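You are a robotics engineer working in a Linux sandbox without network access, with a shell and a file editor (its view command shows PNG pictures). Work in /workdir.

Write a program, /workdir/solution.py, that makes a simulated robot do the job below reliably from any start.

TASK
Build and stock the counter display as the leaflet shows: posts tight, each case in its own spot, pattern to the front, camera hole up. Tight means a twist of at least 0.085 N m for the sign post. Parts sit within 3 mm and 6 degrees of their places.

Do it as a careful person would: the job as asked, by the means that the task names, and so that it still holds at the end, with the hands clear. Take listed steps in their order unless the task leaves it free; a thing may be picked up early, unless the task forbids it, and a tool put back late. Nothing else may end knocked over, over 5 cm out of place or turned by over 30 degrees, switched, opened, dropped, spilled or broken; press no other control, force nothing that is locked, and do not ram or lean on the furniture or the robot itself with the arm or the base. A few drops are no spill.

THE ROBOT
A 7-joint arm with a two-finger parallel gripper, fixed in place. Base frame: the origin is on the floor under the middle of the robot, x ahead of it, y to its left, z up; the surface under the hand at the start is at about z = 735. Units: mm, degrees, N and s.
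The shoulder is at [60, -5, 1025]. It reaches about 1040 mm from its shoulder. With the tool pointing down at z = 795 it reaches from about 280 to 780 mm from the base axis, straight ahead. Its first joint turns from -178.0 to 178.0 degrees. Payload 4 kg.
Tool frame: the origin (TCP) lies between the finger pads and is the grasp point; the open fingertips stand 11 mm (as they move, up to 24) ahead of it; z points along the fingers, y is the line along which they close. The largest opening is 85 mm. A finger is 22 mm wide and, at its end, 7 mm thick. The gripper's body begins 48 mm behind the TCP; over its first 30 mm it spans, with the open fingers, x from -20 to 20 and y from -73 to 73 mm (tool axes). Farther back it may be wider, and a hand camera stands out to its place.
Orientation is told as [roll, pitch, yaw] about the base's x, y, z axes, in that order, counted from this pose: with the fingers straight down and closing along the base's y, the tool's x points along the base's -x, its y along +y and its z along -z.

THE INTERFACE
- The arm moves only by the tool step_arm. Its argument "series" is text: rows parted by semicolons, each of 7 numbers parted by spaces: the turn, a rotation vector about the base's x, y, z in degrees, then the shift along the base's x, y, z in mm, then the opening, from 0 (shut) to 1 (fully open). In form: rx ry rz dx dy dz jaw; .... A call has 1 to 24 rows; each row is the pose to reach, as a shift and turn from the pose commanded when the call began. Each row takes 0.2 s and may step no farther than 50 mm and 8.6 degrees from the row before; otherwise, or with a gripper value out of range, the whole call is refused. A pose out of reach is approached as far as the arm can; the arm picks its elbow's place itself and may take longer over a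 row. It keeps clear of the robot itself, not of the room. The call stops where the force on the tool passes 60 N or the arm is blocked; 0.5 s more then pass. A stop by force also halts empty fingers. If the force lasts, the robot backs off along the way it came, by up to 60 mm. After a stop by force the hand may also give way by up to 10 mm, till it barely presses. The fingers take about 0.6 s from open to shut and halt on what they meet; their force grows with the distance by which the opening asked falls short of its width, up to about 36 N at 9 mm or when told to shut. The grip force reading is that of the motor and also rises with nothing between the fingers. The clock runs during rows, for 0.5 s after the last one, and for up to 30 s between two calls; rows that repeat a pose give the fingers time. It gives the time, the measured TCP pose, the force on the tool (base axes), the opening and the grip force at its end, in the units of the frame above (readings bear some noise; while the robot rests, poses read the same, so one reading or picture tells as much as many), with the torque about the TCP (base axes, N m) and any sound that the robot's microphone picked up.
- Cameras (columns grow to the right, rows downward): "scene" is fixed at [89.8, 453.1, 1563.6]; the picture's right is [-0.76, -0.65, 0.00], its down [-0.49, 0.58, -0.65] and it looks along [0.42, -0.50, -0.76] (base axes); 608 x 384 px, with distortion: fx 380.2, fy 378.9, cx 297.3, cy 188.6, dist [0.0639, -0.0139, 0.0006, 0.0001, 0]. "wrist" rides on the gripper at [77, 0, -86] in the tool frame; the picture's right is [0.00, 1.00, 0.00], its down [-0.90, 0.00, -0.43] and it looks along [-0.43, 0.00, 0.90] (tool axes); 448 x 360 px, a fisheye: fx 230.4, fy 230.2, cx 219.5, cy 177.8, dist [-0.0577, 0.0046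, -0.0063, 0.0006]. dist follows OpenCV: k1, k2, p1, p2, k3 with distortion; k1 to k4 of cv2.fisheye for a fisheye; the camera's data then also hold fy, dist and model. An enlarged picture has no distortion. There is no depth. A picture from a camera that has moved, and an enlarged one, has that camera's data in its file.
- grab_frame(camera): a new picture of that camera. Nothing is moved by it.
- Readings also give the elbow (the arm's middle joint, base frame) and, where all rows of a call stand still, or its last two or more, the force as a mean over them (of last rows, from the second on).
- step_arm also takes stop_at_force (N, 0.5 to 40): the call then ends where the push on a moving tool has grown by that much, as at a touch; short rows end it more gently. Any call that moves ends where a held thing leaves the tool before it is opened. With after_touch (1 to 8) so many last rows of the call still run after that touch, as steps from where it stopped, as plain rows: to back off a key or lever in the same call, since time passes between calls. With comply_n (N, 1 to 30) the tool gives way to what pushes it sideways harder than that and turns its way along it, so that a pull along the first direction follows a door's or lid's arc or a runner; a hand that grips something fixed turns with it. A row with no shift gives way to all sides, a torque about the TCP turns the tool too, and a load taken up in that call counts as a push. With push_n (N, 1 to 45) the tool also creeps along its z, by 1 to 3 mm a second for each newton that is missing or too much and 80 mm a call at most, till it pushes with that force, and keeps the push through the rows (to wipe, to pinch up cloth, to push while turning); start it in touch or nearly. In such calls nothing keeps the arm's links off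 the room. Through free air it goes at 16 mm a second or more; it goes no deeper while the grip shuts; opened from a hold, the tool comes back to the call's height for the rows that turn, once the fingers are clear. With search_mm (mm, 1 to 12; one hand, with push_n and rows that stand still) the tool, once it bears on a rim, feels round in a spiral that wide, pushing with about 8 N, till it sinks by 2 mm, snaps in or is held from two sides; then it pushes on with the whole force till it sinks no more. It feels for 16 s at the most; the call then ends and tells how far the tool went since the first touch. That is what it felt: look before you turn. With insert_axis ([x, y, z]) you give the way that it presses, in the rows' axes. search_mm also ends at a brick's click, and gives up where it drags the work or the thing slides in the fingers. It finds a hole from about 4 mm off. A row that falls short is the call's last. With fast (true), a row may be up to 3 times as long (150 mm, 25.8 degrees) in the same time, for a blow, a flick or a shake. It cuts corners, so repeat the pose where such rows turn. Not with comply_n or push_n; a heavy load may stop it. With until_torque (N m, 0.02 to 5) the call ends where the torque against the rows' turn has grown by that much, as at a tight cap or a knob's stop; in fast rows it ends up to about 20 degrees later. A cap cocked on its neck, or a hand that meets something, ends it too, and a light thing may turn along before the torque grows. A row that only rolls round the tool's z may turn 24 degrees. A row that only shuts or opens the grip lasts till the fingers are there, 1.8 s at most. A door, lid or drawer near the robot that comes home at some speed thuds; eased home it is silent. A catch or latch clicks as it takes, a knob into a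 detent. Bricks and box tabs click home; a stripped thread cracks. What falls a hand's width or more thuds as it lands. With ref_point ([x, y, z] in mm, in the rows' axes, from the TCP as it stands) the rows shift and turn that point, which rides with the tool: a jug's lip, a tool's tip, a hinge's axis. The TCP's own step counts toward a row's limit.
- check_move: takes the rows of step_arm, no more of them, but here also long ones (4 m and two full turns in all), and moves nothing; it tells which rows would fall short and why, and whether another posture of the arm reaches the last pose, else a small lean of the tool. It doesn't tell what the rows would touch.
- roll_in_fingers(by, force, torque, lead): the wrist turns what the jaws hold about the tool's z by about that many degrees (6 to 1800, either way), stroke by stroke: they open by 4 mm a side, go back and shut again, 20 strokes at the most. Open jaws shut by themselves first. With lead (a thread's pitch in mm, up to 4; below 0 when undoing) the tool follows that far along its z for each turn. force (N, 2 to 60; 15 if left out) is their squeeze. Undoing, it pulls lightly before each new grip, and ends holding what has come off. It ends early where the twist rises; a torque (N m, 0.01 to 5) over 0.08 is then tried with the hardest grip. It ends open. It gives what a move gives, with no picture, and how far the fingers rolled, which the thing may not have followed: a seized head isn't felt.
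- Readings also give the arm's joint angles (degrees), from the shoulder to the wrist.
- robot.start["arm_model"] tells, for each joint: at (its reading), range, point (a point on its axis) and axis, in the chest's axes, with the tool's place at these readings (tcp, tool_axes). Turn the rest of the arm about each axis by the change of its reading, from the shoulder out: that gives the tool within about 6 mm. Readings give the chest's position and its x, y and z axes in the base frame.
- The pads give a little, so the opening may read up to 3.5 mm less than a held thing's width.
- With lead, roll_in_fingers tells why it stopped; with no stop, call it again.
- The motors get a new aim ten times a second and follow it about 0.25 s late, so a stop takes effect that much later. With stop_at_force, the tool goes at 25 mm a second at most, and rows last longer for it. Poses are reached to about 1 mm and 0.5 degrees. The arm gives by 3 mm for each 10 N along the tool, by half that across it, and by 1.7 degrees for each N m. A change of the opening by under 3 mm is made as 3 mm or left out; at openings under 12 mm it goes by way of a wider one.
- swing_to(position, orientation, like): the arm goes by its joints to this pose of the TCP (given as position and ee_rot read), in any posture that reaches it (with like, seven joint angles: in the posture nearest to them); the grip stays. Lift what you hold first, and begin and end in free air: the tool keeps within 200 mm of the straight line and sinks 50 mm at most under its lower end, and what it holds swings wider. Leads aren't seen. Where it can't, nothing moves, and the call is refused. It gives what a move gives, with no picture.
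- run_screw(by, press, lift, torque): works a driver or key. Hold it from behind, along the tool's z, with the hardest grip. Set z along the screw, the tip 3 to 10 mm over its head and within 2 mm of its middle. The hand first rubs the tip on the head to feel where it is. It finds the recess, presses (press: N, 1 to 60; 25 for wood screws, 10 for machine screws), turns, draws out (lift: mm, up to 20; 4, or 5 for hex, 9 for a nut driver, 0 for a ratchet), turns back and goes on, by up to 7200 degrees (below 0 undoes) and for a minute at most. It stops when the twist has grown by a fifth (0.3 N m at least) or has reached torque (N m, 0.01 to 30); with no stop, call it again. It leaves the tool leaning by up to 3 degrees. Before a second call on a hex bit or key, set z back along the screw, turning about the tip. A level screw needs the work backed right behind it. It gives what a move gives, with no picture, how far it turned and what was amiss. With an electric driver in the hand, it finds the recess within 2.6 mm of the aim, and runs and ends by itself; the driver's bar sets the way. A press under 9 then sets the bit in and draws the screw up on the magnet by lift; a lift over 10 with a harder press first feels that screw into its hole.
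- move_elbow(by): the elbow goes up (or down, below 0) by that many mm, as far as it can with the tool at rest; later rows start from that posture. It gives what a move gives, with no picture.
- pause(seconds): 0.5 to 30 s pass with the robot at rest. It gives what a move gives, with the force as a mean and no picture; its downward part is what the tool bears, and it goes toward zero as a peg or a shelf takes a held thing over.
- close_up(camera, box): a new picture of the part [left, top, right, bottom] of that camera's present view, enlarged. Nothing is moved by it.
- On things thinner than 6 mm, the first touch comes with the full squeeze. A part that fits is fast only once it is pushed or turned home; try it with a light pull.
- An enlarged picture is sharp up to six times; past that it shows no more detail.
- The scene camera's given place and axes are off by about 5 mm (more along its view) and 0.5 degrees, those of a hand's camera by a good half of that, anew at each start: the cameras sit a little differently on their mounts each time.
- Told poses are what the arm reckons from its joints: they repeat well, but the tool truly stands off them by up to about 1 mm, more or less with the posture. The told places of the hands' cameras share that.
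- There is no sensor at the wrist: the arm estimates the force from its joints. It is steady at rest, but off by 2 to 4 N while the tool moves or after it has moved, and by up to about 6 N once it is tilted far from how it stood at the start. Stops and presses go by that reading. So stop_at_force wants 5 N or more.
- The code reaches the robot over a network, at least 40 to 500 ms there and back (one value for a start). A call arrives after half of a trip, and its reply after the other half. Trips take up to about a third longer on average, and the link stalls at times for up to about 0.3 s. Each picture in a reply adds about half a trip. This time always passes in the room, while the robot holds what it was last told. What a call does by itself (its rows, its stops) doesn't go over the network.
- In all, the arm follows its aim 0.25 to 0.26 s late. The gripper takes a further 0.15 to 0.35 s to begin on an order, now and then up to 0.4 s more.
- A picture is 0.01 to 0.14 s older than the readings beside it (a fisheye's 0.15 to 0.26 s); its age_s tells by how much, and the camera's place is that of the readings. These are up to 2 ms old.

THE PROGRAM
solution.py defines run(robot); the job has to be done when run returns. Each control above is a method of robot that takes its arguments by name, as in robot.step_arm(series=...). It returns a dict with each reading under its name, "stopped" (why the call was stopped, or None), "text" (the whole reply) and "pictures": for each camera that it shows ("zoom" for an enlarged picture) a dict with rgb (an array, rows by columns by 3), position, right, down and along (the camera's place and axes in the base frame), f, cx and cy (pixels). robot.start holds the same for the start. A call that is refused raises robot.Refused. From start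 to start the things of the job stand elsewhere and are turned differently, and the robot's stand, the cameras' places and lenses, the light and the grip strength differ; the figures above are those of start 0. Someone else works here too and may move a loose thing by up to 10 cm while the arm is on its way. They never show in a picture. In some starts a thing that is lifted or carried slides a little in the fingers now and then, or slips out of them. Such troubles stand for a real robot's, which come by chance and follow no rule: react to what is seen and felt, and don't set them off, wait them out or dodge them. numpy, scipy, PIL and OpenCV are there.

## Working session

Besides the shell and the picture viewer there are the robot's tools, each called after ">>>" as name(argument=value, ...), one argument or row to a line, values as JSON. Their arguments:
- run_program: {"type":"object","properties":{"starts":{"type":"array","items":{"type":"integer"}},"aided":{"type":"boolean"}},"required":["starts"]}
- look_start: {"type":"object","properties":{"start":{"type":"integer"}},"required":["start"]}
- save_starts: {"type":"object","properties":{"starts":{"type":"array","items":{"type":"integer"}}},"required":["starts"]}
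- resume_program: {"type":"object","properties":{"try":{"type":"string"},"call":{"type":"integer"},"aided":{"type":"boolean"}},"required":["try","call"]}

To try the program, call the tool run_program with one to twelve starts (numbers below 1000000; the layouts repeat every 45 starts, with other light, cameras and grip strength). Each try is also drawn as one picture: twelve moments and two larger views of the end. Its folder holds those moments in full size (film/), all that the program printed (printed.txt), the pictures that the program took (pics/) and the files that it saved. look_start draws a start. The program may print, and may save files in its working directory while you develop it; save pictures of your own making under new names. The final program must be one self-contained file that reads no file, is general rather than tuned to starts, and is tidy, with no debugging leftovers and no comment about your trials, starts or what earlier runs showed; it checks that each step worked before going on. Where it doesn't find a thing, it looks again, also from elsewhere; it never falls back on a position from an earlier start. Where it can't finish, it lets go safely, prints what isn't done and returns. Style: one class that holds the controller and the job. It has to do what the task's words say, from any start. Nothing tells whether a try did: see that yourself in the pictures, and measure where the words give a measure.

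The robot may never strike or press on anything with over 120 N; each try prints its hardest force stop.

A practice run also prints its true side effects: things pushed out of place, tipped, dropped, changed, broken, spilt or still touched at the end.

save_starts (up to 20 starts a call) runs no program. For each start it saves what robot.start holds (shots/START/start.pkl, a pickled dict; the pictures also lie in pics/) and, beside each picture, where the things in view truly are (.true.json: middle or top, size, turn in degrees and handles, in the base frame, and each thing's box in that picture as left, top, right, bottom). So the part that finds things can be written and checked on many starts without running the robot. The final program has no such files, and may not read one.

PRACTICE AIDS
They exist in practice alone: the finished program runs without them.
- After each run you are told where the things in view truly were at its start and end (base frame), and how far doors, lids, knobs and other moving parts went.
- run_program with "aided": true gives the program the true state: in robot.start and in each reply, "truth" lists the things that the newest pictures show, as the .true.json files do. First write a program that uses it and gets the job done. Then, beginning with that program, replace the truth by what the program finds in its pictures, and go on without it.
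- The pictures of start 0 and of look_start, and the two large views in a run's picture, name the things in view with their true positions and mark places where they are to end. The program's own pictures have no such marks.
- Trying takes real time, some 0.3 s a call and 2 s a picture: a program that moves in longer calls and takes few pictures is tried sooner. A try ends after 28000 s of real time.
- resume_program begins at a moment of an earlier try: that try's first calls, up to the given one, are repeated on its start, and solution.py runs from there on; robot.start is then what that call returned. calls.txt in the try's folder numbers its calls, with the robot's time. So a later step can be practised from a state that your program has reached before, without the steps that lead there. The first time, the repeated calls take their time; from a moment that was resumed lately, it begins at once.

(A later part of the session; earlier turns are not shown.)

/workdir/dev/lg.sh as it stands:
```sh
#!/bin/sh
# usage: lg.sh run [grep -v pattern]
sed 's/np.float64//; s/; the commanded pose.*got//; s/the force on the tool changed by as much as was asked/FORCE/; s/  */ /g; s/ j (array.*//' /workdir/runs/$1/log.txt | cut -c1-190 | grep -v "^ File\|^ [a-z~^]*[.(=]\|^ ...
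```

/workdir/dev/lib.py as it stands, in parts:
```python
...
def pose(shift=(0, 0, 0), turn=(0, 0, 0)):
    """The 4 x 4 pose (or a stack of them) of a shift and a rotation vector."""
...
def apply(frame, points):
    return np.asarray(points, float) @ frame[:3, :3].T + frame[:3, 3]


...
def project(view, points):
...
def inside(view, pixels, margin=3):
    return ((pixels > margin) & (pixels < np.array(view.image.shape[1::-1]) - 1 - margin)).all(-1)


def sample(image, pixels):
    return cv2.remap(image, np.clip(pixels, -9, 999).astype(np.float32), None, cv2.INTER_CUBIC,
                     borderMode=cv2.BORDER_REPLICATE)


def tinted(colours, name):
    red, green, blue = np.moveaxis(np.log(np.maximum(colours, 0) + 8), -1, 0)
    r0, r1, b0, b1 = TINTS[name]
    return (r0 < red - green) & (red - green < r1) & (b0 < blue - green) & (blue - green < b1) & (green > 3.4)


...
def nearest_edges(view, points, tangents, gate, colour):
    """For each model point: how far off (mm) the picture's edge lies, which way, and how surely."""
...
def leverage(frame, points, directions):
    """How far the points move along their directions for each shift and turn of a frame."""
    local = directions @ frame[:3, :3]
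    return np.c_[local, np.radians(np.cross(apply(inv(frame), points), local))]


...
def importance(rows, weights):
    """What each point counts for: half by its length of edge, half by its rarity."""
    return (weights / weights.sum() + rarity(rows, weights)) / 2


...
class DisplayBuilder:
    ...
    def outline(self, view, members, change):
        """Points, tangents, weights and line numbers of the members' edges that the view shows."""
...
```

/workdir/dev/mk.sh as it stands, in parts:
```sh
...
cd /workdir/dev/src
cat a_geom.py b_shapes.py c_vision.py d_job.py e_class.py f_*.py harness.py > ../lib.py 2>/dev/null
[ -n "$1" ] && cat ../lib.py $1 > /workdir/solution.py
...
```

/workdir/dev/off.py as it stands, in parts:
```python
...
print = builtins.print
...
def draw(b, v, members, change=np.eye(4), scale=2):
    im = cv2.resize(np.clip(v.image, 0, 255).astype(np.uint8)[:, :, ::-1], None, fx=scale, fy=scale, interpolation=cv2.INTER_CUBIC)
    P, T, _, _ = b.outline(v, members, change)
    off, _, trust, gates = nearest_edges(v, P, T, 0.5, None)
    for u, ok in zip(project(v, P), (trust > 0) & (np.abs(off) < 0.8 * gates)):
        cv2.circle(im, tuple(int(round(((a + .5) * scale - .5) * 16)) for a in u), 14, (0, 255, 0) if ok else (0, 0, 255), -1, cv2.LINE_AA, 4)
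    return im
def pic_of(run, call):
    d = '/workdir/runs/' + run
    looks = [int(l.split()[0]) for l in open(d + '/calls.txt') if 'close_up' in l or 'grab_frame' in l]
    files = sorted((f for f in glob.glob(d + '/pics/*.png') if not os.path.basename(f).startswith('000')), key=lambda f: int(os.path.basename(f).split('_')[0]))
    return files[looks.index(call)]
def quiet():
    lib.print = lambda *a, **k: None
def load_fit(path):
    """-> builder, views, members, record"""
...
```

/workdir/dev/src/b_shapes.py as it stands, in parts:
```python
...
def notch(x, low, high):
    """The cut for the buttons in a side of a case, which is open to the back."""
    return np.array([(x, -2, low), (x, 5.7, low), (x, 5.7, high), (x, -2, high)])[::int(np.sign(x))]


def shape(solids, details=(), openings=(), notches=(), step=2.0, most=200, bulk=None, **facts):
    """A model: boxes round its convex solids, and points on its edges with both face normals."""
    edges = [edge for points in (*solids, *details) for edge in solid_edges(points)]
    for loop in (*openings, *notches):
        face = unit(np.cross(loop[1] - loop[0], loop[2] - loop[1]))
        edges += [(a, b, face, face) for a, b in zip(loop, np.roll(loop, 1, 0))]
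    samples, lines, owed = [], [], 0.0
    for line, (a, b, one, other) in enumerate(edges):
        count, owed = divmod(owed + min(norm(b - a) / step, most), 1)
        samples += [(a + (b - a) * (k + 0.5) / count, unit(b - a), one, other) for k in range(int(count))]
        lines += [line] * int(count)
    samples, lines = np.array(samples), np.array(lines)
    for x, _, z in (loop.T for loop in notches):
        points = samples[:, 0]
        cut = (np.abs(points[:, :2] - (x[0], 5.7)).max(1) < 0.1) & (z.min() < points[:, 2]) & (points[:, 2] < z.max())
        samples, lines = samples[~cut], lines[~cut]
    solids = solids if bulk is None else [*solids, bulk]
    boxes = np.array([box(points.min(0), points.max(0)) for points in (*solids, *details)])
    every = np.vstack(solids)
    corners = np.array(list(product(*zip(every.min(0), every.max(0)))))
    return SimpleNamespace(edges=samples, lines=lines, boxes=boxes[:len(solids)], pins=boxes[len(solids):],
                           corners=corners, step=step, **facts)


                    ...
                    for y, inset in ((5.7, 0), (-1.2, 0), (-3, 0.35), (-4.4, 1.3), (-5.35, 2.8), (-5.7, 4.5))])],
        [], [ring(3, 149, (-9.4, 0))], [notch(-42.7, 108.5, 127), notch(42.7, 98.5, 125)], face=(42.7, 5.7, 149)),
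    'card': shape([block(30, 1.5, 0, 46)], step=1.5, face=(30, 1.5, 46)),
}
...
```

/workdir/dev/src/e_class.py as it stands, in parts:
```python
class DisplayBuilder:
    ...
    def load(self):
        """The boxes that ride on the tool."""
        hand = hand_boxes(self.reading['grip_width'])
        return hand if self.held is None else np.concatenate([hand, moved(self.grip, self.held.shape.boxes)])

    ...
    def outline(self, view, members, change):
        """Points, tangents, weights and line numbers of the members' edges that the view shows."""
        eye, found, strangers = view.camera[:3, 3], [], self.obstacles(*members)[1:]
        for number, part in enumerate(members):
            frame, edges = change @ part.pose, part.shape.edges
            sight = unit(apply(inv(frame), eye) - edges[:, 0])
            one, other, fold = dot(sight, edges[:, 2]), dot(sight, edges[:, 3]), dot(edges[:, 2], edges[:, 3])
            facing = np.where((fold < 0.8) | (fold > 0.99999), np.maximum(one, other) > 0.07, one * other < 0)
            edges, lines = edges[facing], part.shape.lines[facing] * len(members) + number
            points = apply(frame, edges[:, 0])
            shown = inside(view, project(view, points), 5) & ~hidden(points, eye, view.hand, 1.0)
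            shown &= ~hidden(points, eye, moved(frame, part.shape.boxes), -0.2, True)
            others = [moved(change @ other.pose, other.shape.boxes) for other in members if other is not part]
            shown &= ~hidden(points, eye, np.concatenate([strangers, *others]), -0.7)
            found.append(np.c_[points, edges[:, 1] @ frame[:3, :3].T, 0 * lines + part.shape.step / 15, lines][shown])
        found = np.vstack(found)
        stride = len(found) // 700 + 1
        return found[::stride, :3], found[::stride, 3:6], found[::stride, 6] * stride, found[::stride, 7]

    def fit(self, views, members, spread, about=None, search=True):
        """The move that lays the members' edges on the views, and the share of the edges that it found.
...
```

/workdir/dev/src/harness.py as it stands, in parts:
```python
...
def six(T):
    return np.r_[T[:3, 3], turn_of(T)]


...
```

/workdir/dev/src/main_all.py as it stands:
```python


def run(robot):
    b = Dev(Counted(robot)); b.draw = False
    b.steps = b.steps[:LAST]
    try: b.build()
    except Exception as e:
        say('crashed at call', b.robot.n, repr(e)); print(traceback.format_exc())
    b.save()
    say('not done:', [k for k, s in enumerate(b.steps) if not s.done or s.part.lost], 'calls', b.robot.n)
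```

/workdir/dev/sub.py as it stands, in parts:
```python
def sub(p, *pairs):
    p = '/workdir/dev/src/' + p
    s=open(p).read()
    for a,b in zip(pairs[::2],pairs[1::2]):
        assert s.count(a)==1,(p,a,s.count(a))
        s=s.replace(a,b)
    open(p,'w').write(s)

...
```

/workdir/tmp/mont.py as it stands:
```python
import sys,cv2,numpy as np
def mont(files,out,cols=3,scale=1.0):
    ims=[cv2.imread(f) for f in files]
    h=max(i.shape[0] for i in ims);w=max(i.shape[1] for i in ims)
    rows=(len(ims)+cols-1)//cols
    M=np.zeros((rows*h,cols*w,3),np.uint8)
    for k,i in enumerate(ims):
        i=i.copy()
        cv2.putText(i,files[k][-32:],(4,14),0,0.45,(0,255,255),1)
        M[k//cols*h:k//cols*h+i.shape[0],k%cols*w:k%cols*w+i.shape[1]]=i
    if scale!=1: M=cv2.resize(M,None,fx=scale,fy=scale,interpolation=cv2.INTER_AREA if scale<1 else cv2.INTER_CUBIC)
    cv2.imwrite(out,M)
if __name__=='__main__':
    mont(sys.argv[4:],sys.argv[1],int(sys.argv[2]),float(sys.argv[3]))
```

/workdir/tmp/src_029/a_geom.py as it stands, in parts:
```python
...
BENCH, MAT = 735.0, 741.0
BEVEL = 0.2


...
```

View /workdir/tmp/m.png

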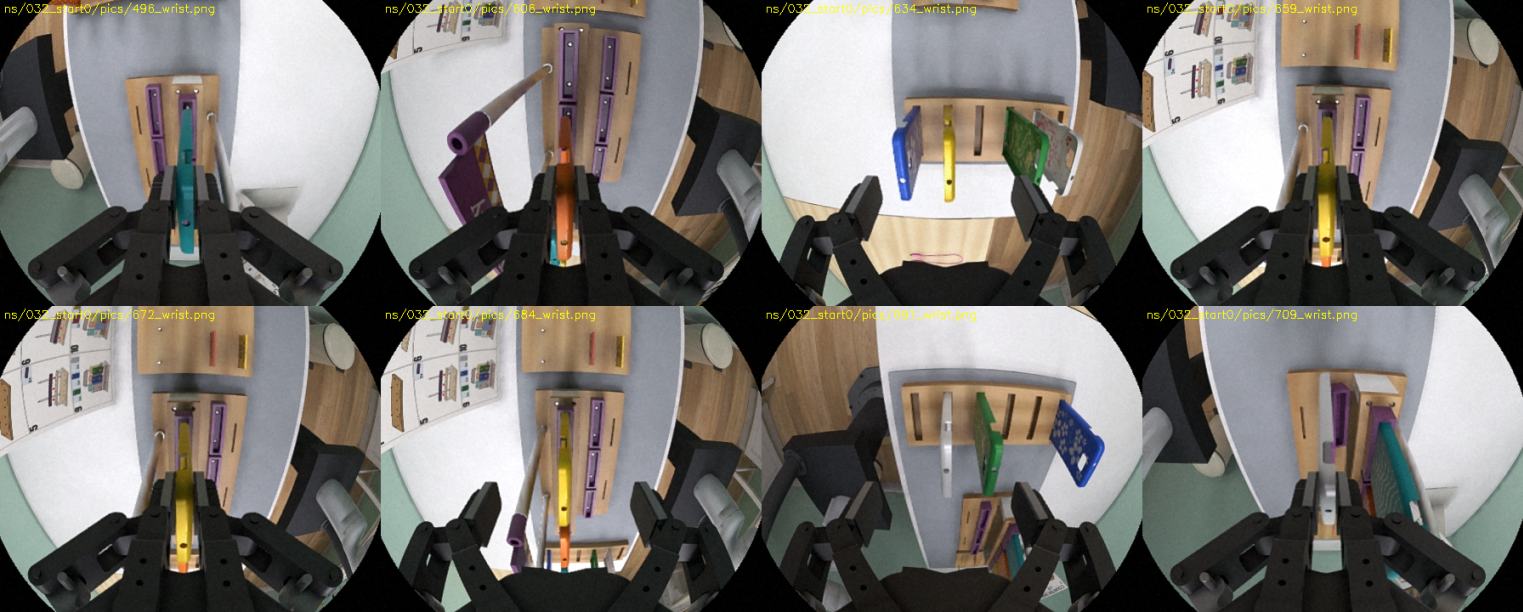

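```bash
cd /workdir/dev; cat t13.py; python t13.py '032_*' | tail -70
```

```text
import re,glob,sys
for f in sorted(sum([glob.glob('/workdir/runs/%s_*/log.txt'%a) for a in sys.argv[1:]],[])):
    cur=None; out=[]
    for l in open(f):
        l=l.replace('np.float64','')
        if l.startswith('=== step'):
            cur=l.split()[2:]
            if cur[1]=='case': out.append('| %s:'%cur[0])
            held=False
        if cur and cur[1]=='case':
            if 'lined up' in l:
                v=[float(x) for x in re.search(r'end \[(.*?)\]',l).group(1).split()]
                tag='c%.0f,s%.0f'%(v[3],v[2]); held=True
                if tag not in out[-3:]: out.append(tag)
            if 'sank' in l and held: out.append(l.split()[2])
            if 'let go' in l: held=False
    print(f.split('/')[-2],*out)
```

```bash
cd /workdir/dev; python t13.py 029 032 | cut -c1-230; python - <<'E'
from off import *
import re
quiet()
ims=[]
for run,c in (('032_start13',(560,565)),('032_start3',(608,612)),('032_start15',(533,537))):
    fs=[f for f in sorted(glob.glob(f'/workdir/runs/{run}/fits/*_case.pkl')) if c[0]-3<=int(os.path.basename(f).split('_')[0])<=c[1]]
    b,views,m,d=load_fit(fs[-1]); b.held=m[0]
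    print(fs[-1],d['share'],len(views))
    ims.append(cv2.resize(draw(b,views[1],m,d['change'],2),(520,520),interpolation=cv2.INTER_AREA))
cv2.imwrite('/workdir/tmp/m.png',np.hstack(ims))
E
```

```text
029_start11 | 12: c0,s3 0.1 | 13: c6,s8 -0.1 | 14: c0,s3 -0.9 | 15: 0.8 | 16: c6,s4 0.5 | 17: c0,s3 -0.2
029_start15 | 12: c0,s3 16.4 -0.0 | 13: c6,s8 10.2 12.0 11.6
029_start2 | 12: c0,s3 -0.3 | 13: 0.3 | 14:
029_start5 | 12: c0,s3 11.1 -0.2 | 13: c6,s8 0.4 | 14: c0,s3 -0.6 | 15: 1.2 | 16: c6,s4 0.1 | 17: c0,s3 -0.7
029_start6 | 12: c0,s3 0.2 | 13: -0.4 | 14: c0,s3 13.0 -0.1 | 15: c0,s3 0.2 | 16: c6,s4 0.5 | 17: c0,s3 0.1
029_start7 | 12: c0,s3 0.6 | 13: c6,s8 -0.0 | 14: c0,s3 -0.5 | 15: c2,s4 0.3 | 16: c6,s4 0.1 | 17: c0,s3 -0.6
029_start8 | 12: c0,s3 0.0 | 13: c6,s8 0.8 | 14: c0,s3 -0.2 | 15: 0.7 | 16: c6,s4 0.3 | 17: c0,s3 -0.1
029_start9 | 12: c0,s3 -0.0 | 13: c6,s8 9.8 7.2 | 14: c0,s3 10.8 -0.6 | 15: c0,s3 0.9 | 16: c6,s4 17.0 c6,s8 14.1 14.7 14.0 c6,s8 14.1 13.7 14.1 c6,s4 17.8 c6,s8 13.7 c6,s4 17.6 17.8 18.2 c6,s8 14.6 c6,s4 18.0 18.5 c6,s8 13.8 13.8
032_start0 | 12: c0,s3 14.9 15.3 18.2 c0,s3 14.9 8.7 0.1 | 13: c6,s8 0.7 | 14: c0,s3 14.6 0.4 | 15: c0,s3 -0.7 | 15: | 14: | 13: | 12: | 12: | 14: | 13: | 13: | 14: | 13: | 16: | 16: c6,s4 3.2 | 17: | 17: | 17: | 17: | 17: | 17: |
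032_start13 | 12: c0,s3 14.7 12.1 0.7 | 13: c6,s8 6.4 11.4 9.4 c6,s8 11.2 11.2 11.7 c6,s8 0.9 | 14: c0,s3 16.1 0.7 | 15: c0,s3 0.7 | 16: c6,s4 0.7 | 17: c0,s3 -0.0 | 17: | 16: | 15: | 14: | 13: | 12: | 12: | 17: | 16: | 15: | 14: 
032_start15 | 12: c0,s3 2.6 | 13: c6,s8 10.5 7.1 11.2 c6,s8 0.2 | 14: c0,s3 0.4 | 15: 0.7 | 16: c6,s4 1.2 | 17: c0,s3 0.4 | 17: | 16: | 15: | 14: | 13: | 12:
032_start2 | 12: c0,s3 15.2 0.9 | 13: c6,s8 1.0 | 14: c0,s3 0.2 | 15: 0.8 | 16: c6,s4 0.9 | 17: c0,s3 0.3 | 17: | 16: | 15: | 14: | 13: | 12:
032_start3 | 12: c0,s3 0.2 | 13: c6,s8 6.7 0.7 | 14: c0,s3 12.0 12.9 15.0 c0,s3 -0.2 | 15: 0.6 | 16: c6,s4 0.9 | 17: c0,s3 0.8 | 17: | 16: | 15: | 14: | 13: | 12:
032_start4 | 12: c0,s3 13.9 0.1 | 13: c6,s8 -0.2 | 14: c0,s3 0.9 | 15: 0.4 | 16: c6,s4 0.8 | 17: c0,s3 -0.0 | 17: | 16: | 15: | 14: | 13: | 12:
032_start6 | 12: c0,s3 14.6 0.5 | 12: | 12: | 12: | 12: | 12: | 12: | 12: | 12: | 12: | 12: c5,s4 6.0 5.7 9.0 c5,s4 9.8 5.5 8.9 c5,s4 8.6 9.2 | 12: c5,s4 9.0 8.5 8.9 c5,s4 9.1 8.9 9.0 c4,s4 6.5 8.5 8.8 c4,s4 5.1 | 13: c6,s8 0.6 | 
032_start9 | 12: c0,s3 0.4 | 13: c6,s8 0.0 | 13: | 13: | 14: c0,s3 0.2 | 14: | 14: | 15: c0,s3 0.3 | 16: c6,s4 3.7 3.0 | 17: c0,s3 0.5 | 17: | 16: | 15: | 14: | 13: | 12: | 13: | 14: | 16: | 17: | 15: | 12: | 13: | 14: | 14: | 14:
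/workdir/runs/032_start13/fits/561_248_case.pkl 0.8729383020910471 4
/workdir/runs/032_start3/fits/609_263_case.pkl 0.8636890923898263 4
/workdir/runs/032_start15/fits/532_237_case.pkl 0.8402867400359088 4
```

View /workdir/tmp/m.png

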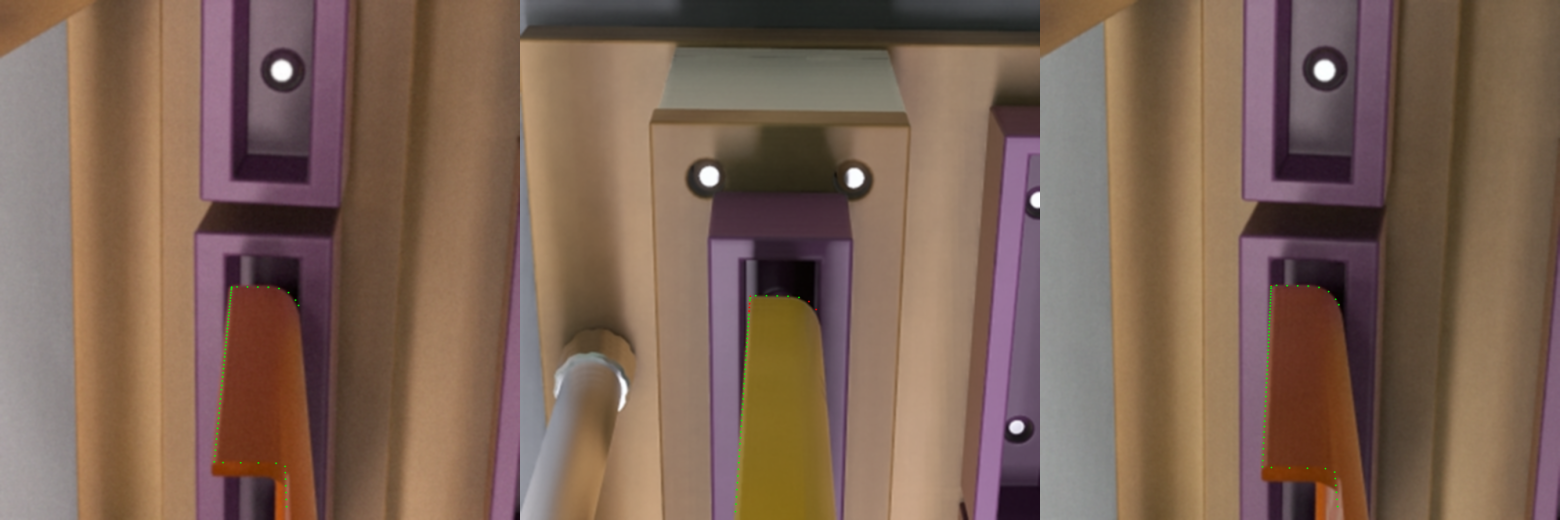

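```bash
cd /workdir/dev; python - <<'E'
from sub import *
sub('e_class.py', """            facing = np.where((fold < 0.8) | (fold > 0.99999), np.maximum(one, other) > 0.07, one * other < 0)
""", """            rim = (one > part.shape.graze) ^ (other > part.shape.graze)
            facing = np.where((fold < 0.8) | (fold > 0.99999), np.maximum(one, other) > GRAZE, rim)
""")
sub('a_geom.py', "BEVEL = 0.2\n", "BEVEL, GRAZE = 0.2, 0.07\n")
sub('b_shapes.py', "bulk=None, **facts):", "bulk=None, graze=0.0, **facts):", "corners=corners, step=step, **facts)", "corners=corners, step=step, graze=graze, **facts)",
"[notch(-42.7, 108.5, 127), notch(42.7, 98.5, 125)], face=(42.7, 5.7, 149)),", "[notch(-42.7, 108.5, 127), notch(42.7, 98.5, 125)],\n        graze=GRAZE, face=(42.7, 5.7, 149)),")
E
./mk.sh main_all.py
cat > t28.py <<'E'
# refit first inspect fits of a kind
from off import *
import re
quiet()
kind=sys.argv[1]; ims=[]
for run,upto in (a.split(':') for a in sys.argv[2:]):
    row=[]
    for f in sorted(glob.glob(f'/workdir/runs/{run}/fits/*_{kind}.pkl'),key=lambda f:int(f.split('_')[-2])):
        n=int(os.path.basename(f).split('_')[0])
        d=pickle.load(open(f,'rb'))
        if n>int(upto) or d['held'] or len(d['members'])>1 or tuple(d['spread'][:3])!=(1,1,0.4): continue
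        b,views,m,d=load_fit(f); b.held=None
        ch,sh=b.fit(views,m,d['spread'],d['frame'],d['search'])
        row.append('%d:%.2f>%.2f'%(n,d['share'],sh))
        if sh<float(os.environ.get('BAR',0.7)):
            im=draw(b,views[0],m,ch); cv2.putText(im,f'{run} {n} {sh:.2f}',(10,40),0,1.2,(0,255,255),2); ims.append(cv2.resize(im,(500,500),interpolation=cv2.INTER_AREA))
    print(run,*row)
ims=ims[:9]
while len(ims)%3: ims.append(0*ims[0])
if ims: cv2.imwrite('/workdir/tmp/m.png',np.vstack([np.hstack(ims[i:i+3]) for i in range(0,len(ims),3)]))
E
python t28.py case 032_start9:840 032_start13:900 032_start6:490 032_start2:2000 032_start15:2000 032_start3:2000 032_start4:2000
```

```text
032_start9 496:0.76>0.74 531:0.79>0.76 542:0.58>0.59 583:0.68>0.72 629:0.77>0.83 677:0.73>0.59 688:0.77>0.78 721:0.72>0.71 801:0.60>0.72 808:0.66>0.71 815:0.69>0.71 818:0.56>0.64 825:0.65>0.71 832:0.66>0.67
032_start13 511:0.74>0.67 634:0.80>0.79 645:0.76>0.74 691:0.74>0.75 727:0.79>0.80 763:0.78>0.77 776:0.78>0.76 807:0.70>0.70 873:0.50>0.57 885:0.73>0.73 888:0.75>0.82 891:0.89>0.59 895:0.92>0.82 898:0.90>0.71
032_start6 486:0.65>0.77
032_start2 827:0.70>0.76 859:0.81>0.77 871:0.78>0.67 903:0.75>0.76 935:0.78>0.77 967:0.81>0.81 979:0.88>0.84 1012:0.71>0.76 1085:0.79>0.73 1088:0.74>0.85 1100:0.77>0.77 1103:0.83>0.86 1106:0.67>0.68 1109:0.76>0.73 1120:0.84>0.83 1123:0.53>0.72
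032_start15 507:0.70>0.72 585:0.75>0.77 597:0.77>0.79 630:0.73>0.70 667:0.86>0.84 706:0.81>0.78 719:0.79>0.77 752:0.89>0.90 832:0.71>0.71 845:0.80>0.82 848:0.88>0.80 851:0.90>0.70 855:0.79>0.78 858:0.91>0.72 861:0.92>0.73
032_start3 527:0.76>0.79 573:0.83>0.80 585:0.76>0.79 661:0.77>0.76 694:0.78>0.84 726:0.82>0.85 741:0.90>0.90 774:0.91>0.95 843:0.85>0.78 846:0.96>0.85 849:0.88>0.93 852:0.84>0.80 855:0.77>0.75 858:0.82>0.69
032_start4 738:0.78>0.83 771:0.79>0.82 782:0.81>0.81 814:0.80>0.75 849:0.81>0.81 882:0.77>0.79 895:0.80>0.81 929:0.87>0.84 942:0.68>0.67 1006:0.66>0.69 1020:0.68>0.68 1023:0.95>0.82 1026:0.88>0.83 1030:0.91>0.84 1033:0.83>0.63 1049:0.83>0.84 1052:0.82>0.72
```

View /workdir/tmp/m.png

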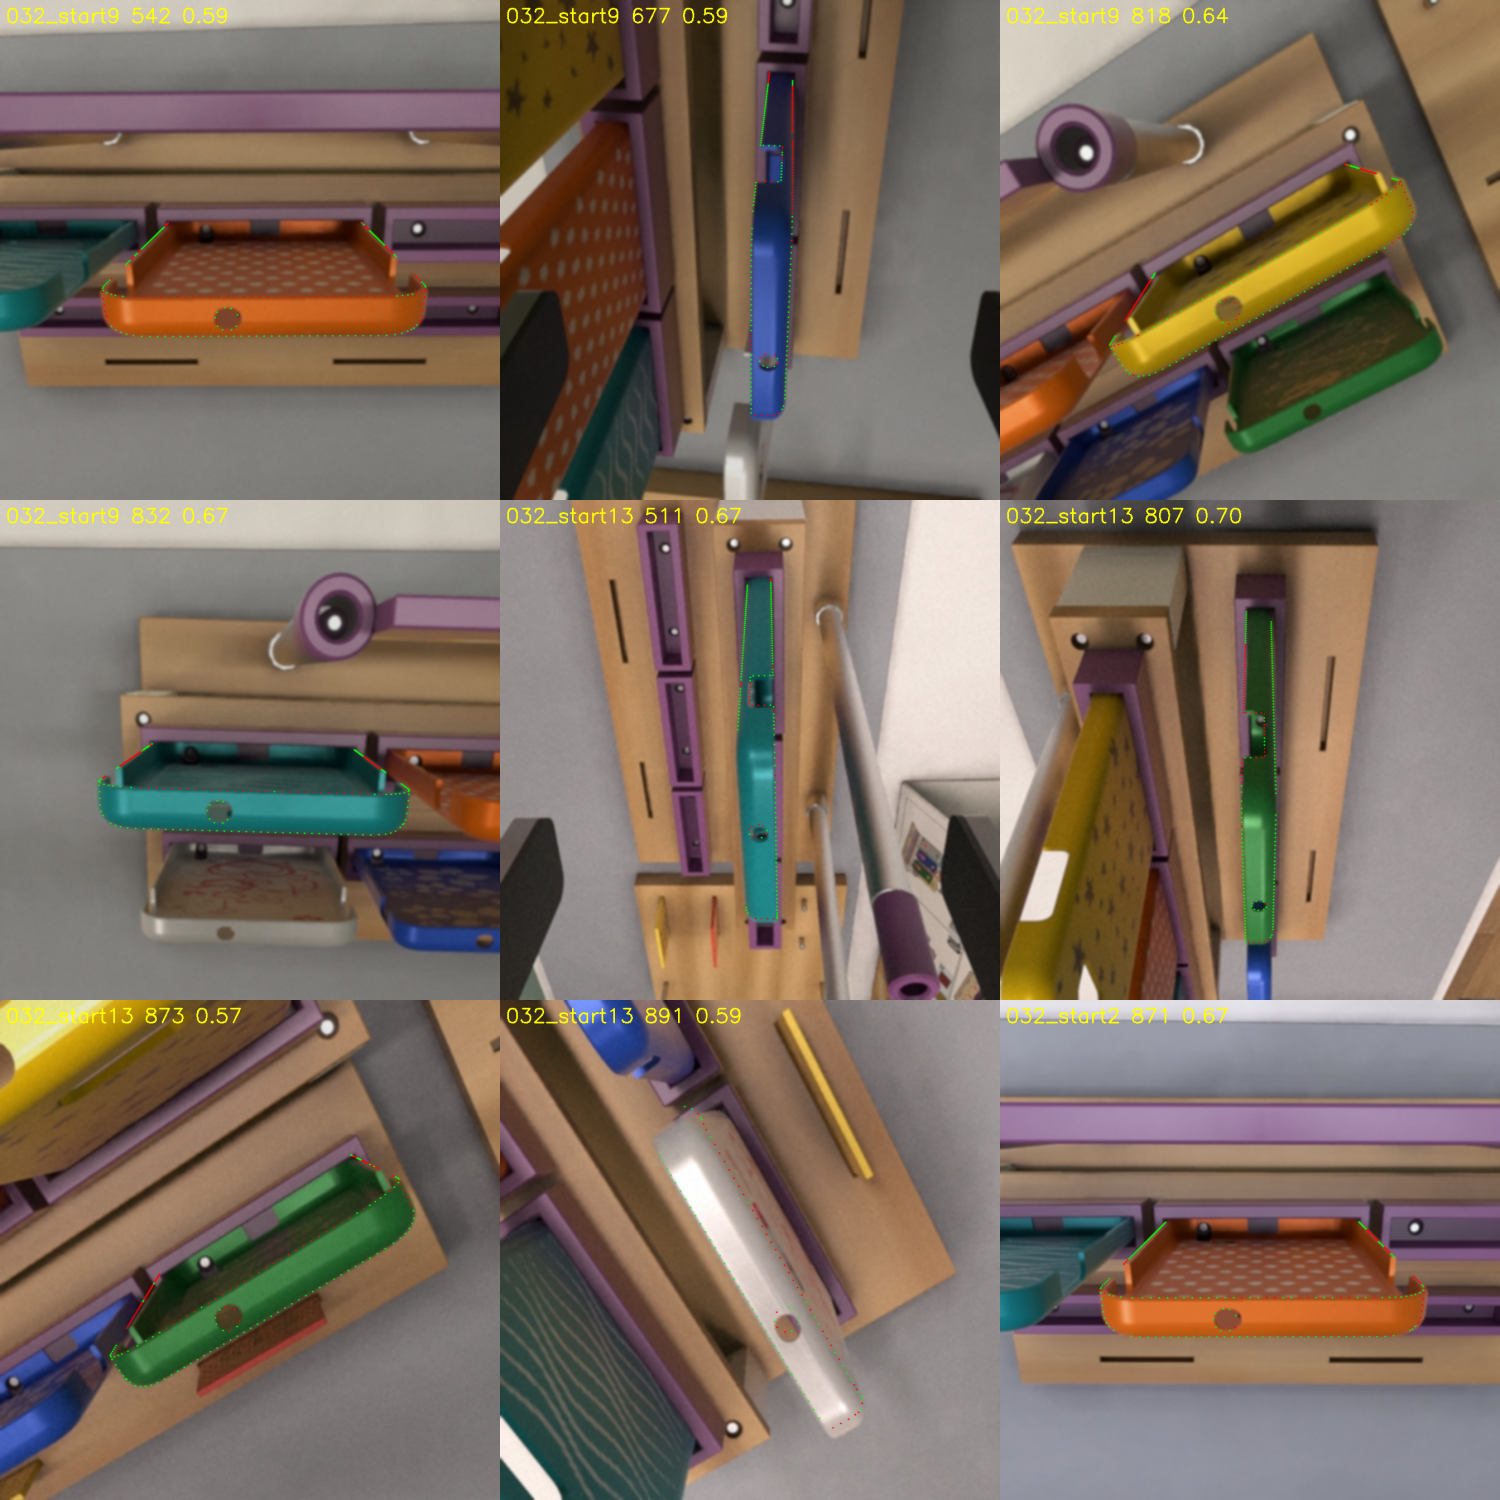

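```bash
cd /workdir/dev; python - <<'E'
from off import *
quiet()
ims=[]
for run,n,box_ in (('032_start9',542,(70,170,400,330)),('032_start13',873,(90,120,420,360))):
    f=sorted(glob.glob(f'/workdir/runs/{run}/fits/{n}_*_case.pkl'))[0]
    b,views,m,d=load_fit(f); b.held=None; v=views[0]
    ch,sh=b.fit(views,m,d['spread'],d['frame'],d['search']); print(six(inv(d['frame'])@ch@d['frame']))
    s=4; im=cv2.resize(cv2.imread(pic_of(run,n)),None,fx=s,fy=s,interpolation=cv2.INTER_CUBIC)
    P,T,_,_=b.outline(v,m,ch); off,_,trust,gates=nearest_edges(v,P,T,0.5,m[0].colour)
    for u,ok in zip(project(v,P),(trust>0)&(np.abs(off)<0.8*gates)):
        cv2.circle(im,tuple(int(round(((a+.5)*s-.5)*16)) for a in u),30,(255,255,255) if ok else (255,0,0),-1,cv2.LINE_AA,4)
    x0,y0,x1,y1=np.array(box_)*s; ims.append(im[y0:y1,x0:x1])
cv2.imwrite('/workdir/tmp/m.png',cv2.resize(np.vstack(ims),None,fx=.8,fy=.8,interpolation=cv2.INTER_AREA))
E
grep -h -A12 'phone case' ../shots/0/*/*scene*.true.json ../shots/0/*.true.json 2>/dev/null | tr -d ' \n' | cut -c1-400
```

```text
[ 1.41 -0.83 -0.04 -1.    0.    0.32]
[ 1.   -0.85 -0.    0.43  0.01 -0.29]
{"time_s":0.0,"things":[{"name":"displayplinth","centre":[475.0,-95.0,756.0],"size":[320.0,170.0,30.0],"yaw":-90.0,"tilt":0,"foot_top_z":[741.0,771.0],"box":[258,151,378,254]},{"name":"whiteriser","centre":[285.0,-403.0,774.0],"size":[18.0,46.0,67.0],"yaw":-167.0,"tilt":0,"foot_top_z":[741.0,808.0],"box":[430,150,446,177]},{"name":"whiteriser","centre":[270.0,-295.0,774.0],"size":[18.0,46.0,67.0],
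```

View /workdir/tmp/m.png

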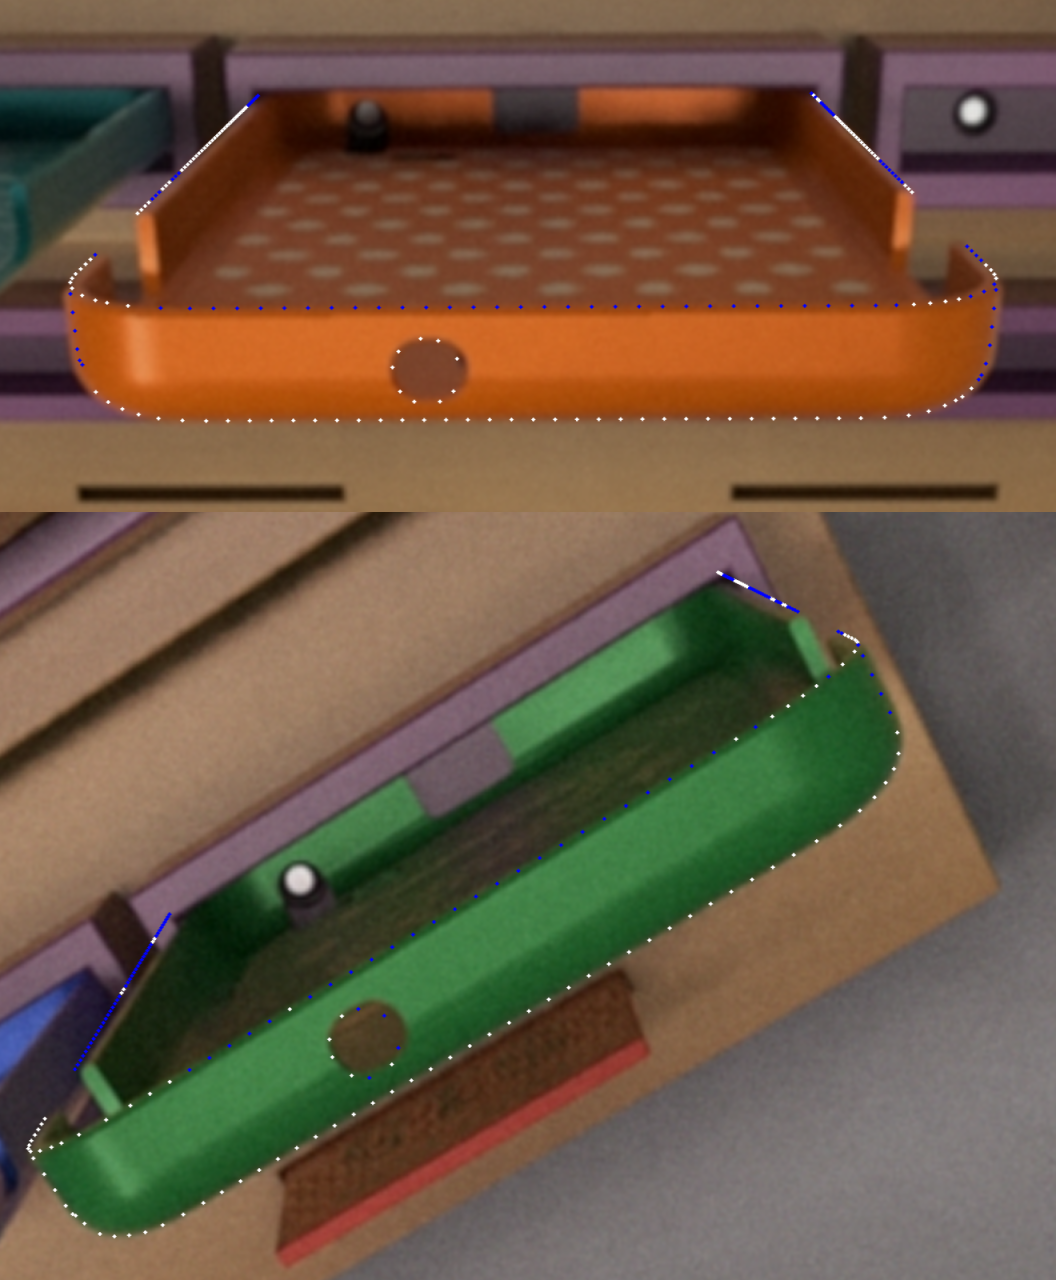

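```bash
cd /workdir/dev; cat > t29.py <<'E'
from off import *
quiet()
def shares(b,views,m,ch):
    v=views[0]; P,T,W,_=b.outline(v,m,ch)
    if len(P)<13: return None
    off,dirs,trust,gates=nearest_edges(v,P,T,0.5,m[0].colour)
    c=importance(leverage(ch@m[0].pose,P,dirs),W)
    f=m[0].shape.face
    top=apply(ch@m[0].pose,np.array(list(product(np.linspace(-.7,.7,13)*f[0],np.array((-.4,0,.4))*f[1],[f[2]]))))
    px=project(v,top)
    col=tinted(sample(v.image,px[None]),m[0].colour).mean() if inside(v,px).all() else np.nan
    return c@((trust>0)&(abs(off)<.8*gates)), c@(trust>0), W@((trust>0)&(abs(off)<.8*gates))/W.sum(), col
R={'true':[],'raised':[],'absent':[]}
for run,upto in (a.split(':') for a in sys.argv[1:]):
    for f in sorted(glob.glob(f'/workdir/runs/{run}/fits/*_case.pkl'),key=lambda f:int(f.split('_')[-2])):
        n=int(os.path.basename(f).split('_')[0]); d=pickle.load(open(f,'rb'))
        if n>int(upto) or d['held'] or len(d['members'])>1 or tuple(d['spread'][:3])!=(1,1,0.4): continue
        b,views,m,d=load_fit(f); b.held=None; p0=m[0].pose
        for k,sh in (('true',(0,0,0)),('raised',(0,0,-12)),('absent',(0,-29,0))):
            m[0].pose=p0@pose(sh)
            ch,s=b.fit(views,m,(1,1,.4,2,.05,.7))
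            r=shares(b,views,m,ch)
            if r: R[k].append(r)
for k,v in R.items():
    print(k,len(v)); print(np.nanpercentile(v,[0,5,25,50,75,95,100],axis=0).T)
E
python t29.py 032_start9:840 032_start13:900 032_start6:490 032_start2:2000 032_start15:2000 032_start3:2000 032_start4:2000
```

```text
true 91
[[0.52 0.6  0.72 0.77 0.81 0.87 0.9 ]
 [0.72 0.81 0.89 0.92 0.96 0.99 1.  ]
 [0.5  0.61 0.75 0.81 0.86 0.92 0.95]
 [0.64 0.87 0.92 0.95 0.96 1.   1.  ]]
raised 91
[[0.43 0.51 0.58 0.63 0.68 0.76 0.84]
 [0.6  0.67 0.75 0.78 0.83 0.92 0.95]
 [0.43 0.52 0.64 0.7  0.76 0.8  0.88]
 [0.69 0.85 0.92 0.95 1.   1.   1.  ]]
absent 91
[[0.2  0.25 0.34 0.4  0.47 0.57 0.62]
 [0.32 0.4  0.51 0.57 0.65 0.75 0.82]
 [0.23 0.27 0.35 0.42 0.5  0.65 0.72]
 [0.   0.   0.   0.92 0.97 1.   1.  ]]
```

```bash
cd /workdir/dev; ./lg.sh 032_start4 | awk '/NOTE found \[-203/{p=1} p' | grep -v "fit#[0-9]* \(plinth\|post\|riser\|shelf\)\|inspected\|check$" | head -42 | cut -c1-170
```

```text
 NOTE found [-203. 68. -7.] up [-0.03 1. 0.03]
 [264] fit#191 holder 1.00 d=[-1.29 -1.33 0.07 0. -0. 0.04] -> [375.26 394.78 829.17 0. -0. -33.31]
=== step 6 holder purple install
 [276] fit#197 holder 0.87 d=[-0.01 -0.25 0.66 0.87 -0.02 -0.15] -> [184.18 387.34 741.45 0.44 1.02 135.22]
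 [276] fit#198 holder 0.99 d=[ 0.17 -0.69 1.21 0.43 0.12 0.03] -> [219.47 422.97 740.84 0.07 0.57 135.26]
 [276] fit#199 holder 0.97 d=[ 0.37 -0.37 0.94 0.45 -0.7 -0.18] -> [255.14 458.59 740.87 -1.59 0.54 135.51]
 [277] fit#200 holder 0.76 d=[-0.1 1.33 0.07 1.66 -0.3 1.81] -> [310.71 484.26 753.08 80.7 -46.43 -46.67]
 take holder purple hold [ -22.77 19.31 13. -86.94 -23.28 -165.01] cost 303.0 parks tool [288.12 497.47 772.45 -13.12 -7.27 120.22]
 NOTE cost 303 parks
 sank, left -0.4 F [2.3, -0.2, -1.9]
 taken width 25.6 force [1.4, -0.3, -2.7] [85.8, 55.5, 29.6, 71.4, -13.1, 67.1, -119.9]
 sank, left 0.9 F [1.9, 0.4, 2.1]
 let go at [ -0.53 -127.37 -6.18 89.9 0.16 0.02] F [1.9, 0.4, 2.1]
 [301] fit#201 holder 0.97 d=[0.18 0.87 0.79 0.23 0.36 0.07] -> [375.66 210.28 753.46 87.5 -25.46 -25.42]
 take holder purple hold [ 16.99 14.58 13. -63.65 63.62 135.01] cost 232.8 parks tool [383.01 190.16 768. 24.24 37.91 147.59]
 NOTE cost 232 parks
 sank, left -0.1 F [2.8, -0.1, 2.2]
 taken width 25.9 force [1.8, 0.5, -1.3] [0.0, 54.6, -13.2, 92.1, -19.8, 70.3, -30.7]
 [315] step_arm stopped: stopped in row 16: FORCE [363.3, 213.2, 806.1] [3.2, 0.8, 1.0]
 sank, left 2.6 F [3.2, 0.8, 1.0]
 let go at [ 6.83 -128.44 30.93 46.97 -80.78 46.67] F [3.2, 0.8, 1.0]
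 [326] fit#202 holder 0.72 d=[-0.42 0.47 -0.29 -0.12 -0.16 0.44] -> [381.58 206.69 789.27 21.1 -88.38 21.39]
 take holder purple hold [36.18 12.08 27.69 -0. 45.16 -0. ] cost 206.9 parks tool [351.27 204.92 825.32 -11.15 -51.18 14.5 ]
 NOTE cost 206 parks
 sank, left 0.1 F [3.7, -1.0, 0.3]
 taken width 24.0 force [4.2, -1.4, -3.0] [68.8, 38.5, -13.0, 140.7, 87.8, 60.5, 28.4]
 [343] step_arm stopped: stopped in row 12: FORCE [406.9, 189.9, 776.6] [1.7, 1.9, 1.5]
 NOTE caught 9
 sank, left 8.6 F [1.7, 1.9, 1.5]
 let go at [ 0.12 -140.42 -10.33 -0.14 -0.08 -0.02] F [1.7, 1.9, 1.5]
 [351] fit#203 holder 0.49 d=[-3.06 10.38 -1.93 -3.68 -0.15 -0.54] -> [372.48 210.1 746.47 -3.79 0.87 -33.49]
 [351] fit#204 holder 0.67 d=[ 0.09 -0.25 -1.27 0.17 0.32 0.47] -> [373.63 211.63 739.73 -0.34 0.35 146.72]
 [351] fit#205 holder 0.63 d=[-15.01 -0.13 1.09 0.33 -2.31 0.43] -> [372.41 212.32 742.09 3.09 -0.48 146.65]
 [351] fit#206 holder 0.62 d=[ 6.35 0.62 -0.57 -0.03 1.12 -3.59] -> [389.06 201.62 740.43 -1.46 0.34 146.72]
 [355] fit#207 holder 0.99 d=[ 0.52 0.89 -0.9 0.56 -0.17 -0.17] -> [183.47 387.35 740.56 0.47 0.58 135.05]
 [355] fit#208 holder 1.00 d=[-0.04 1.42 0.94 0.65 0.51 0.67] -> [148.21 351.51 740.5 -0.29 1.01 135.64]
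 [355] fit#209 holder 0.99 d=[ 0.22 0.33 -0.24 0.17 1.22 0.15] -> [219.18 423.07 740.6 -1.36 0.8 135.41]
 [355] fit#210 holder 1.00 d=[-0.74 0.31 -1.75 -0.08 1.26 -0.29] -> [255. 458.24 739.11 -1.53 0.52 135.22]
 [355] fit#211 holder 1.00 d=[-0.92 16.29 0.99 0.13 -0.56 0.67] -> [148.73 353.06 741.99 0.71 -0.13 134.74]
 [355] fit#212 holder 1.00 d=[ 0.65 0.33 -2.01 -0.01 1.44 1.16] -> [255.04 458.14 738.99 -1.7 0.71 135.21]
 [355] fit#213 holder 0.99 d=[-1.04 2.44 -0.27 0.14 1.05 1.3 ] -> [219.17 423.15 740.73 -1.16 0.68 135.36]
 [355] fit#214 holder 0.99 d=[-0.7 6.22 0.58 0.62 -1.06 8.56] -> [183.57 388.03 741.58 1.56 0.1 134.49]
```

```bash
cd /workdir/runs/032_start4; python ../../tmp/mont.py ../../tmp/m.png 4 0.44 ov/277_200_holder0.jpg ov/301_201_holder0.jpg ov/301_201_holder1.jpg ov/326_202_holder0.jpg ov/326_202_holder1.jpg ov/351_203_holder0.jpg $(ls ov/576_*holder?.jpg | tail -2); awk '$1>=336 && $1<=345' moves.txt | cut -c1-150
```

```text
336 step_arm 916.9 [351.3, 205.1, 855.6] [-30.5, -44.9, 27.3] [4.2, -1.4, -3.0] 24.0 [68.8, 38.5, -13.0, 140.7, 87.8, 60.5, 28.4] 0.000 -0.000 -0.000 
337 step_arm 920.3 [375.0, 208.7, 855.5] [7.6, -5.6, -9.6] [0.6, 0.0, -1.1] 24.0 [-2.1, 28.0, -45.0, 123.3, 36.8, 31.5, 102.1] 28.906 42.947 -17.858 2
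338 move_elbow 922.0 [374.9, 208.9, 855.7] [7.6, -5.6, -9.5] [1.2, 0.1, -1.7] 24.0 [13.1, 22.7, -23.8, 123.8, 16.5, 26.7, 122.1]  1
339 step_arm 925.3 [407.0, 189.7, 803.7] [0.1, 45.2, -32.7] [1.6, 0.7, -0.7] 24.0 [-9.6, 59.2, -30.3, 86.7, -6.3, 71.1, 136.1] 11.521 50.193 -19.188 3
340 move_elbow 927.2 [407.0, 189.8, 804.2] [-0.3, 45.1, -33.1] [3.0, 0.9, -2.3] 24.0 [7.5, 54.4, 0.1, 87.5, -28.0, 77.2, 155.6]  1
341 step_arm 928.5 [407.5, 190.6, 798.6] [-0.3, 45.1, -33.1] [1.9, 0.3, -0.4] 24.0 [7.5, 55.0, -0.1, 87.3, -28.0, 76.7, 155.7] 0.224 -0.046 -0.049 0.0
342 step_arm 930.7 [406.9, 190.6, 791.7] [-0.3, 45.1, -33.1] [0.9, 0.3, 0.0] 24.0 [7.9, 55.7, 0.5, 87.5, -28.5, 76.2, 156.5] 0.000 0.000 0.000 -0.441 
343 step_arm 933.9 [406.9, 189.9, 776.6] [-0.2, 45.1, -33.1] [1.7, 1.9, 1.5] 24.0 [7.6, 57.4, 0.1, 87.4, -28.5, 74.7, 157.1] 0.000 0.000 0.000 0.159 -
344 step_arm 935.3 [406.9, 189.9, 776.5] [-0.2, 45.1, -33.1] [1.6, 1.9, 0.9] 31.6 [7.6, 57.4, 0.1, 87.4, -28.5, 74.7, 157.1] 0.000 0.000 0.000 0.000 0
345 step_arm 938.0 [406.5, 190.1, 798.1] [-0.2, 45.1, -33.1] [0.7, 1.2, -1.7] 31.6 [7.4, 55.0, -0.1, 87.6, -28.0, 76.5, 155.9] 0.000 0.000 0.000 0.000
```

View /workdir/tmp/m.png

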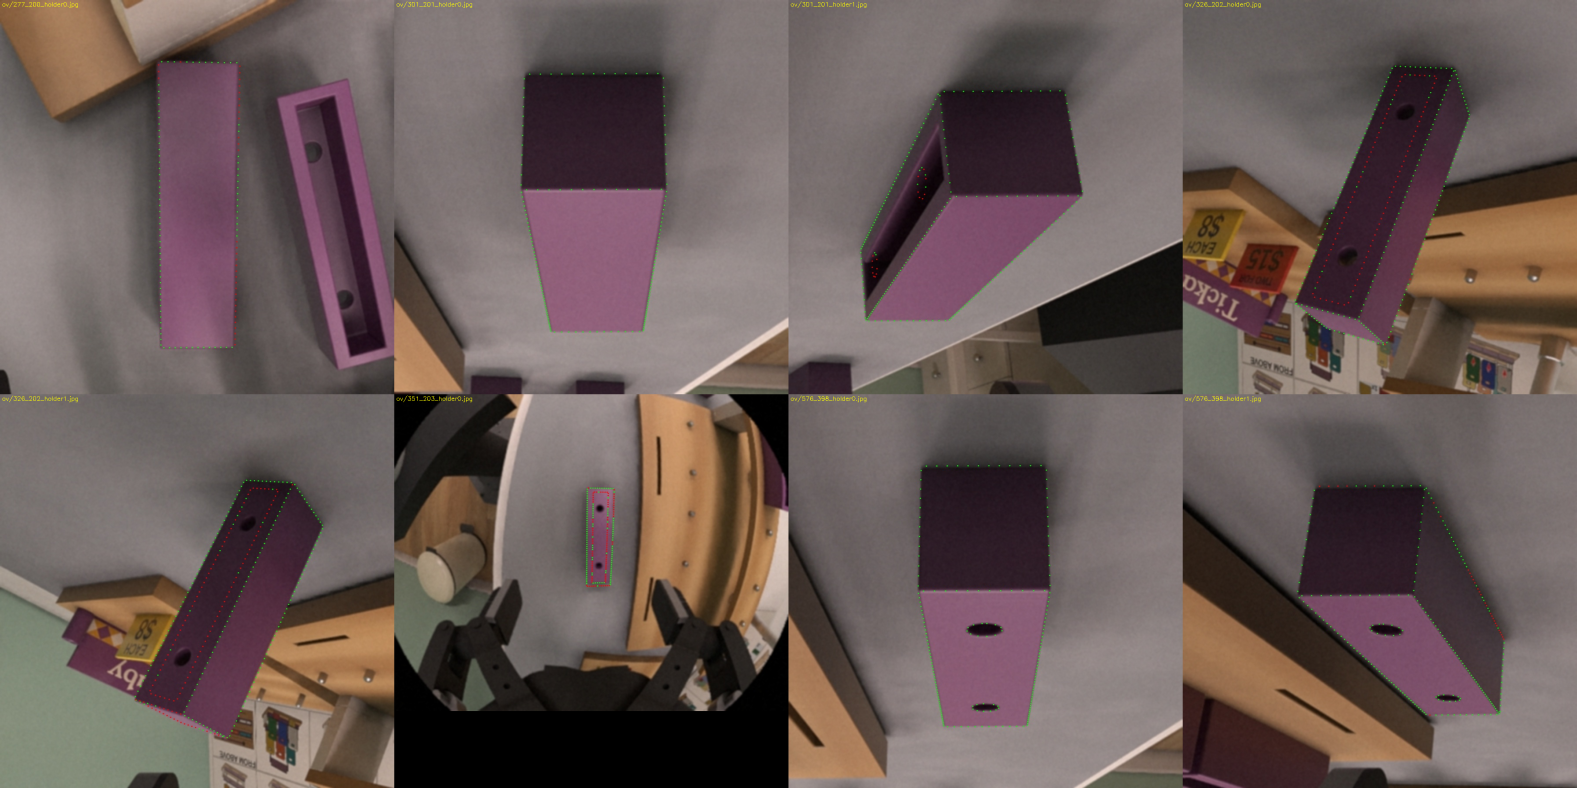

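```bash
cd /workdir/dev; python - <<'E'
import glob,pickle,os,numpy as np,collections
np.set_printoptions(precision=2,suppress=True)
S=collections.defaultdict(list)
for run in glob.glob('/workdir/runs/029_*')+['/workdir/runs/032_start%d'%k for k in (2,3,4,15,9,13)]:
    for f in glob.glob(run+'/fits/*.pkl'):
        d=pickle.load(open(f,'rb'))
        if tuple(d['spread'][:3])==(0.5,0.5,0.01) and int(os.path.basename(f).split('_')[0])<900: S[d['members'][0]['kind']].append((d['share'],f[14:]))
for k,v in S.items():
    v.sort(); print(k,len(v),np.percentile([a for a,_ in v],[0,2,10,50]),[(round(a,2),b) for a,b in v[:3]])
E
```

```text
shelf 94 [0.5  0.52 0.65 0.82] [(0.5, '029_start11/fits/270_150_shelf.pkl'), (0.52, '029_start11/fits/316_174_shelf.pkl'), (0.52, '029_start11/fits/267_147_shelf.pkl')]
riser 56 [0. 0. 0. 0.] [(0.0, '029_start11/fits/195_121_riser.pkl'), (0.0, '029_start11/fits/195_122_riser.pkl'), (0.0, '029_start11/fits/198_127_riser.pkl')]
holder 238 [0.31 0.44 0.58 0.93] [(0.31, '029_start9/fits/671_342_holder.pkl'), (0.37, '029_start9/fits/675_350_holder.pkl'), (0.41, '029_start9/fits/780_421_holder.pkl')]
slot 38 [0.66 0.76 0.84 0.88] [(0.66, '029_start7/fits/723_345_slot.pkl'), (0.8, '032_start15/fits/795_323_slot.pkl'), (0.8, '029_start11/fits/765_308_slot.pkl')]
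```

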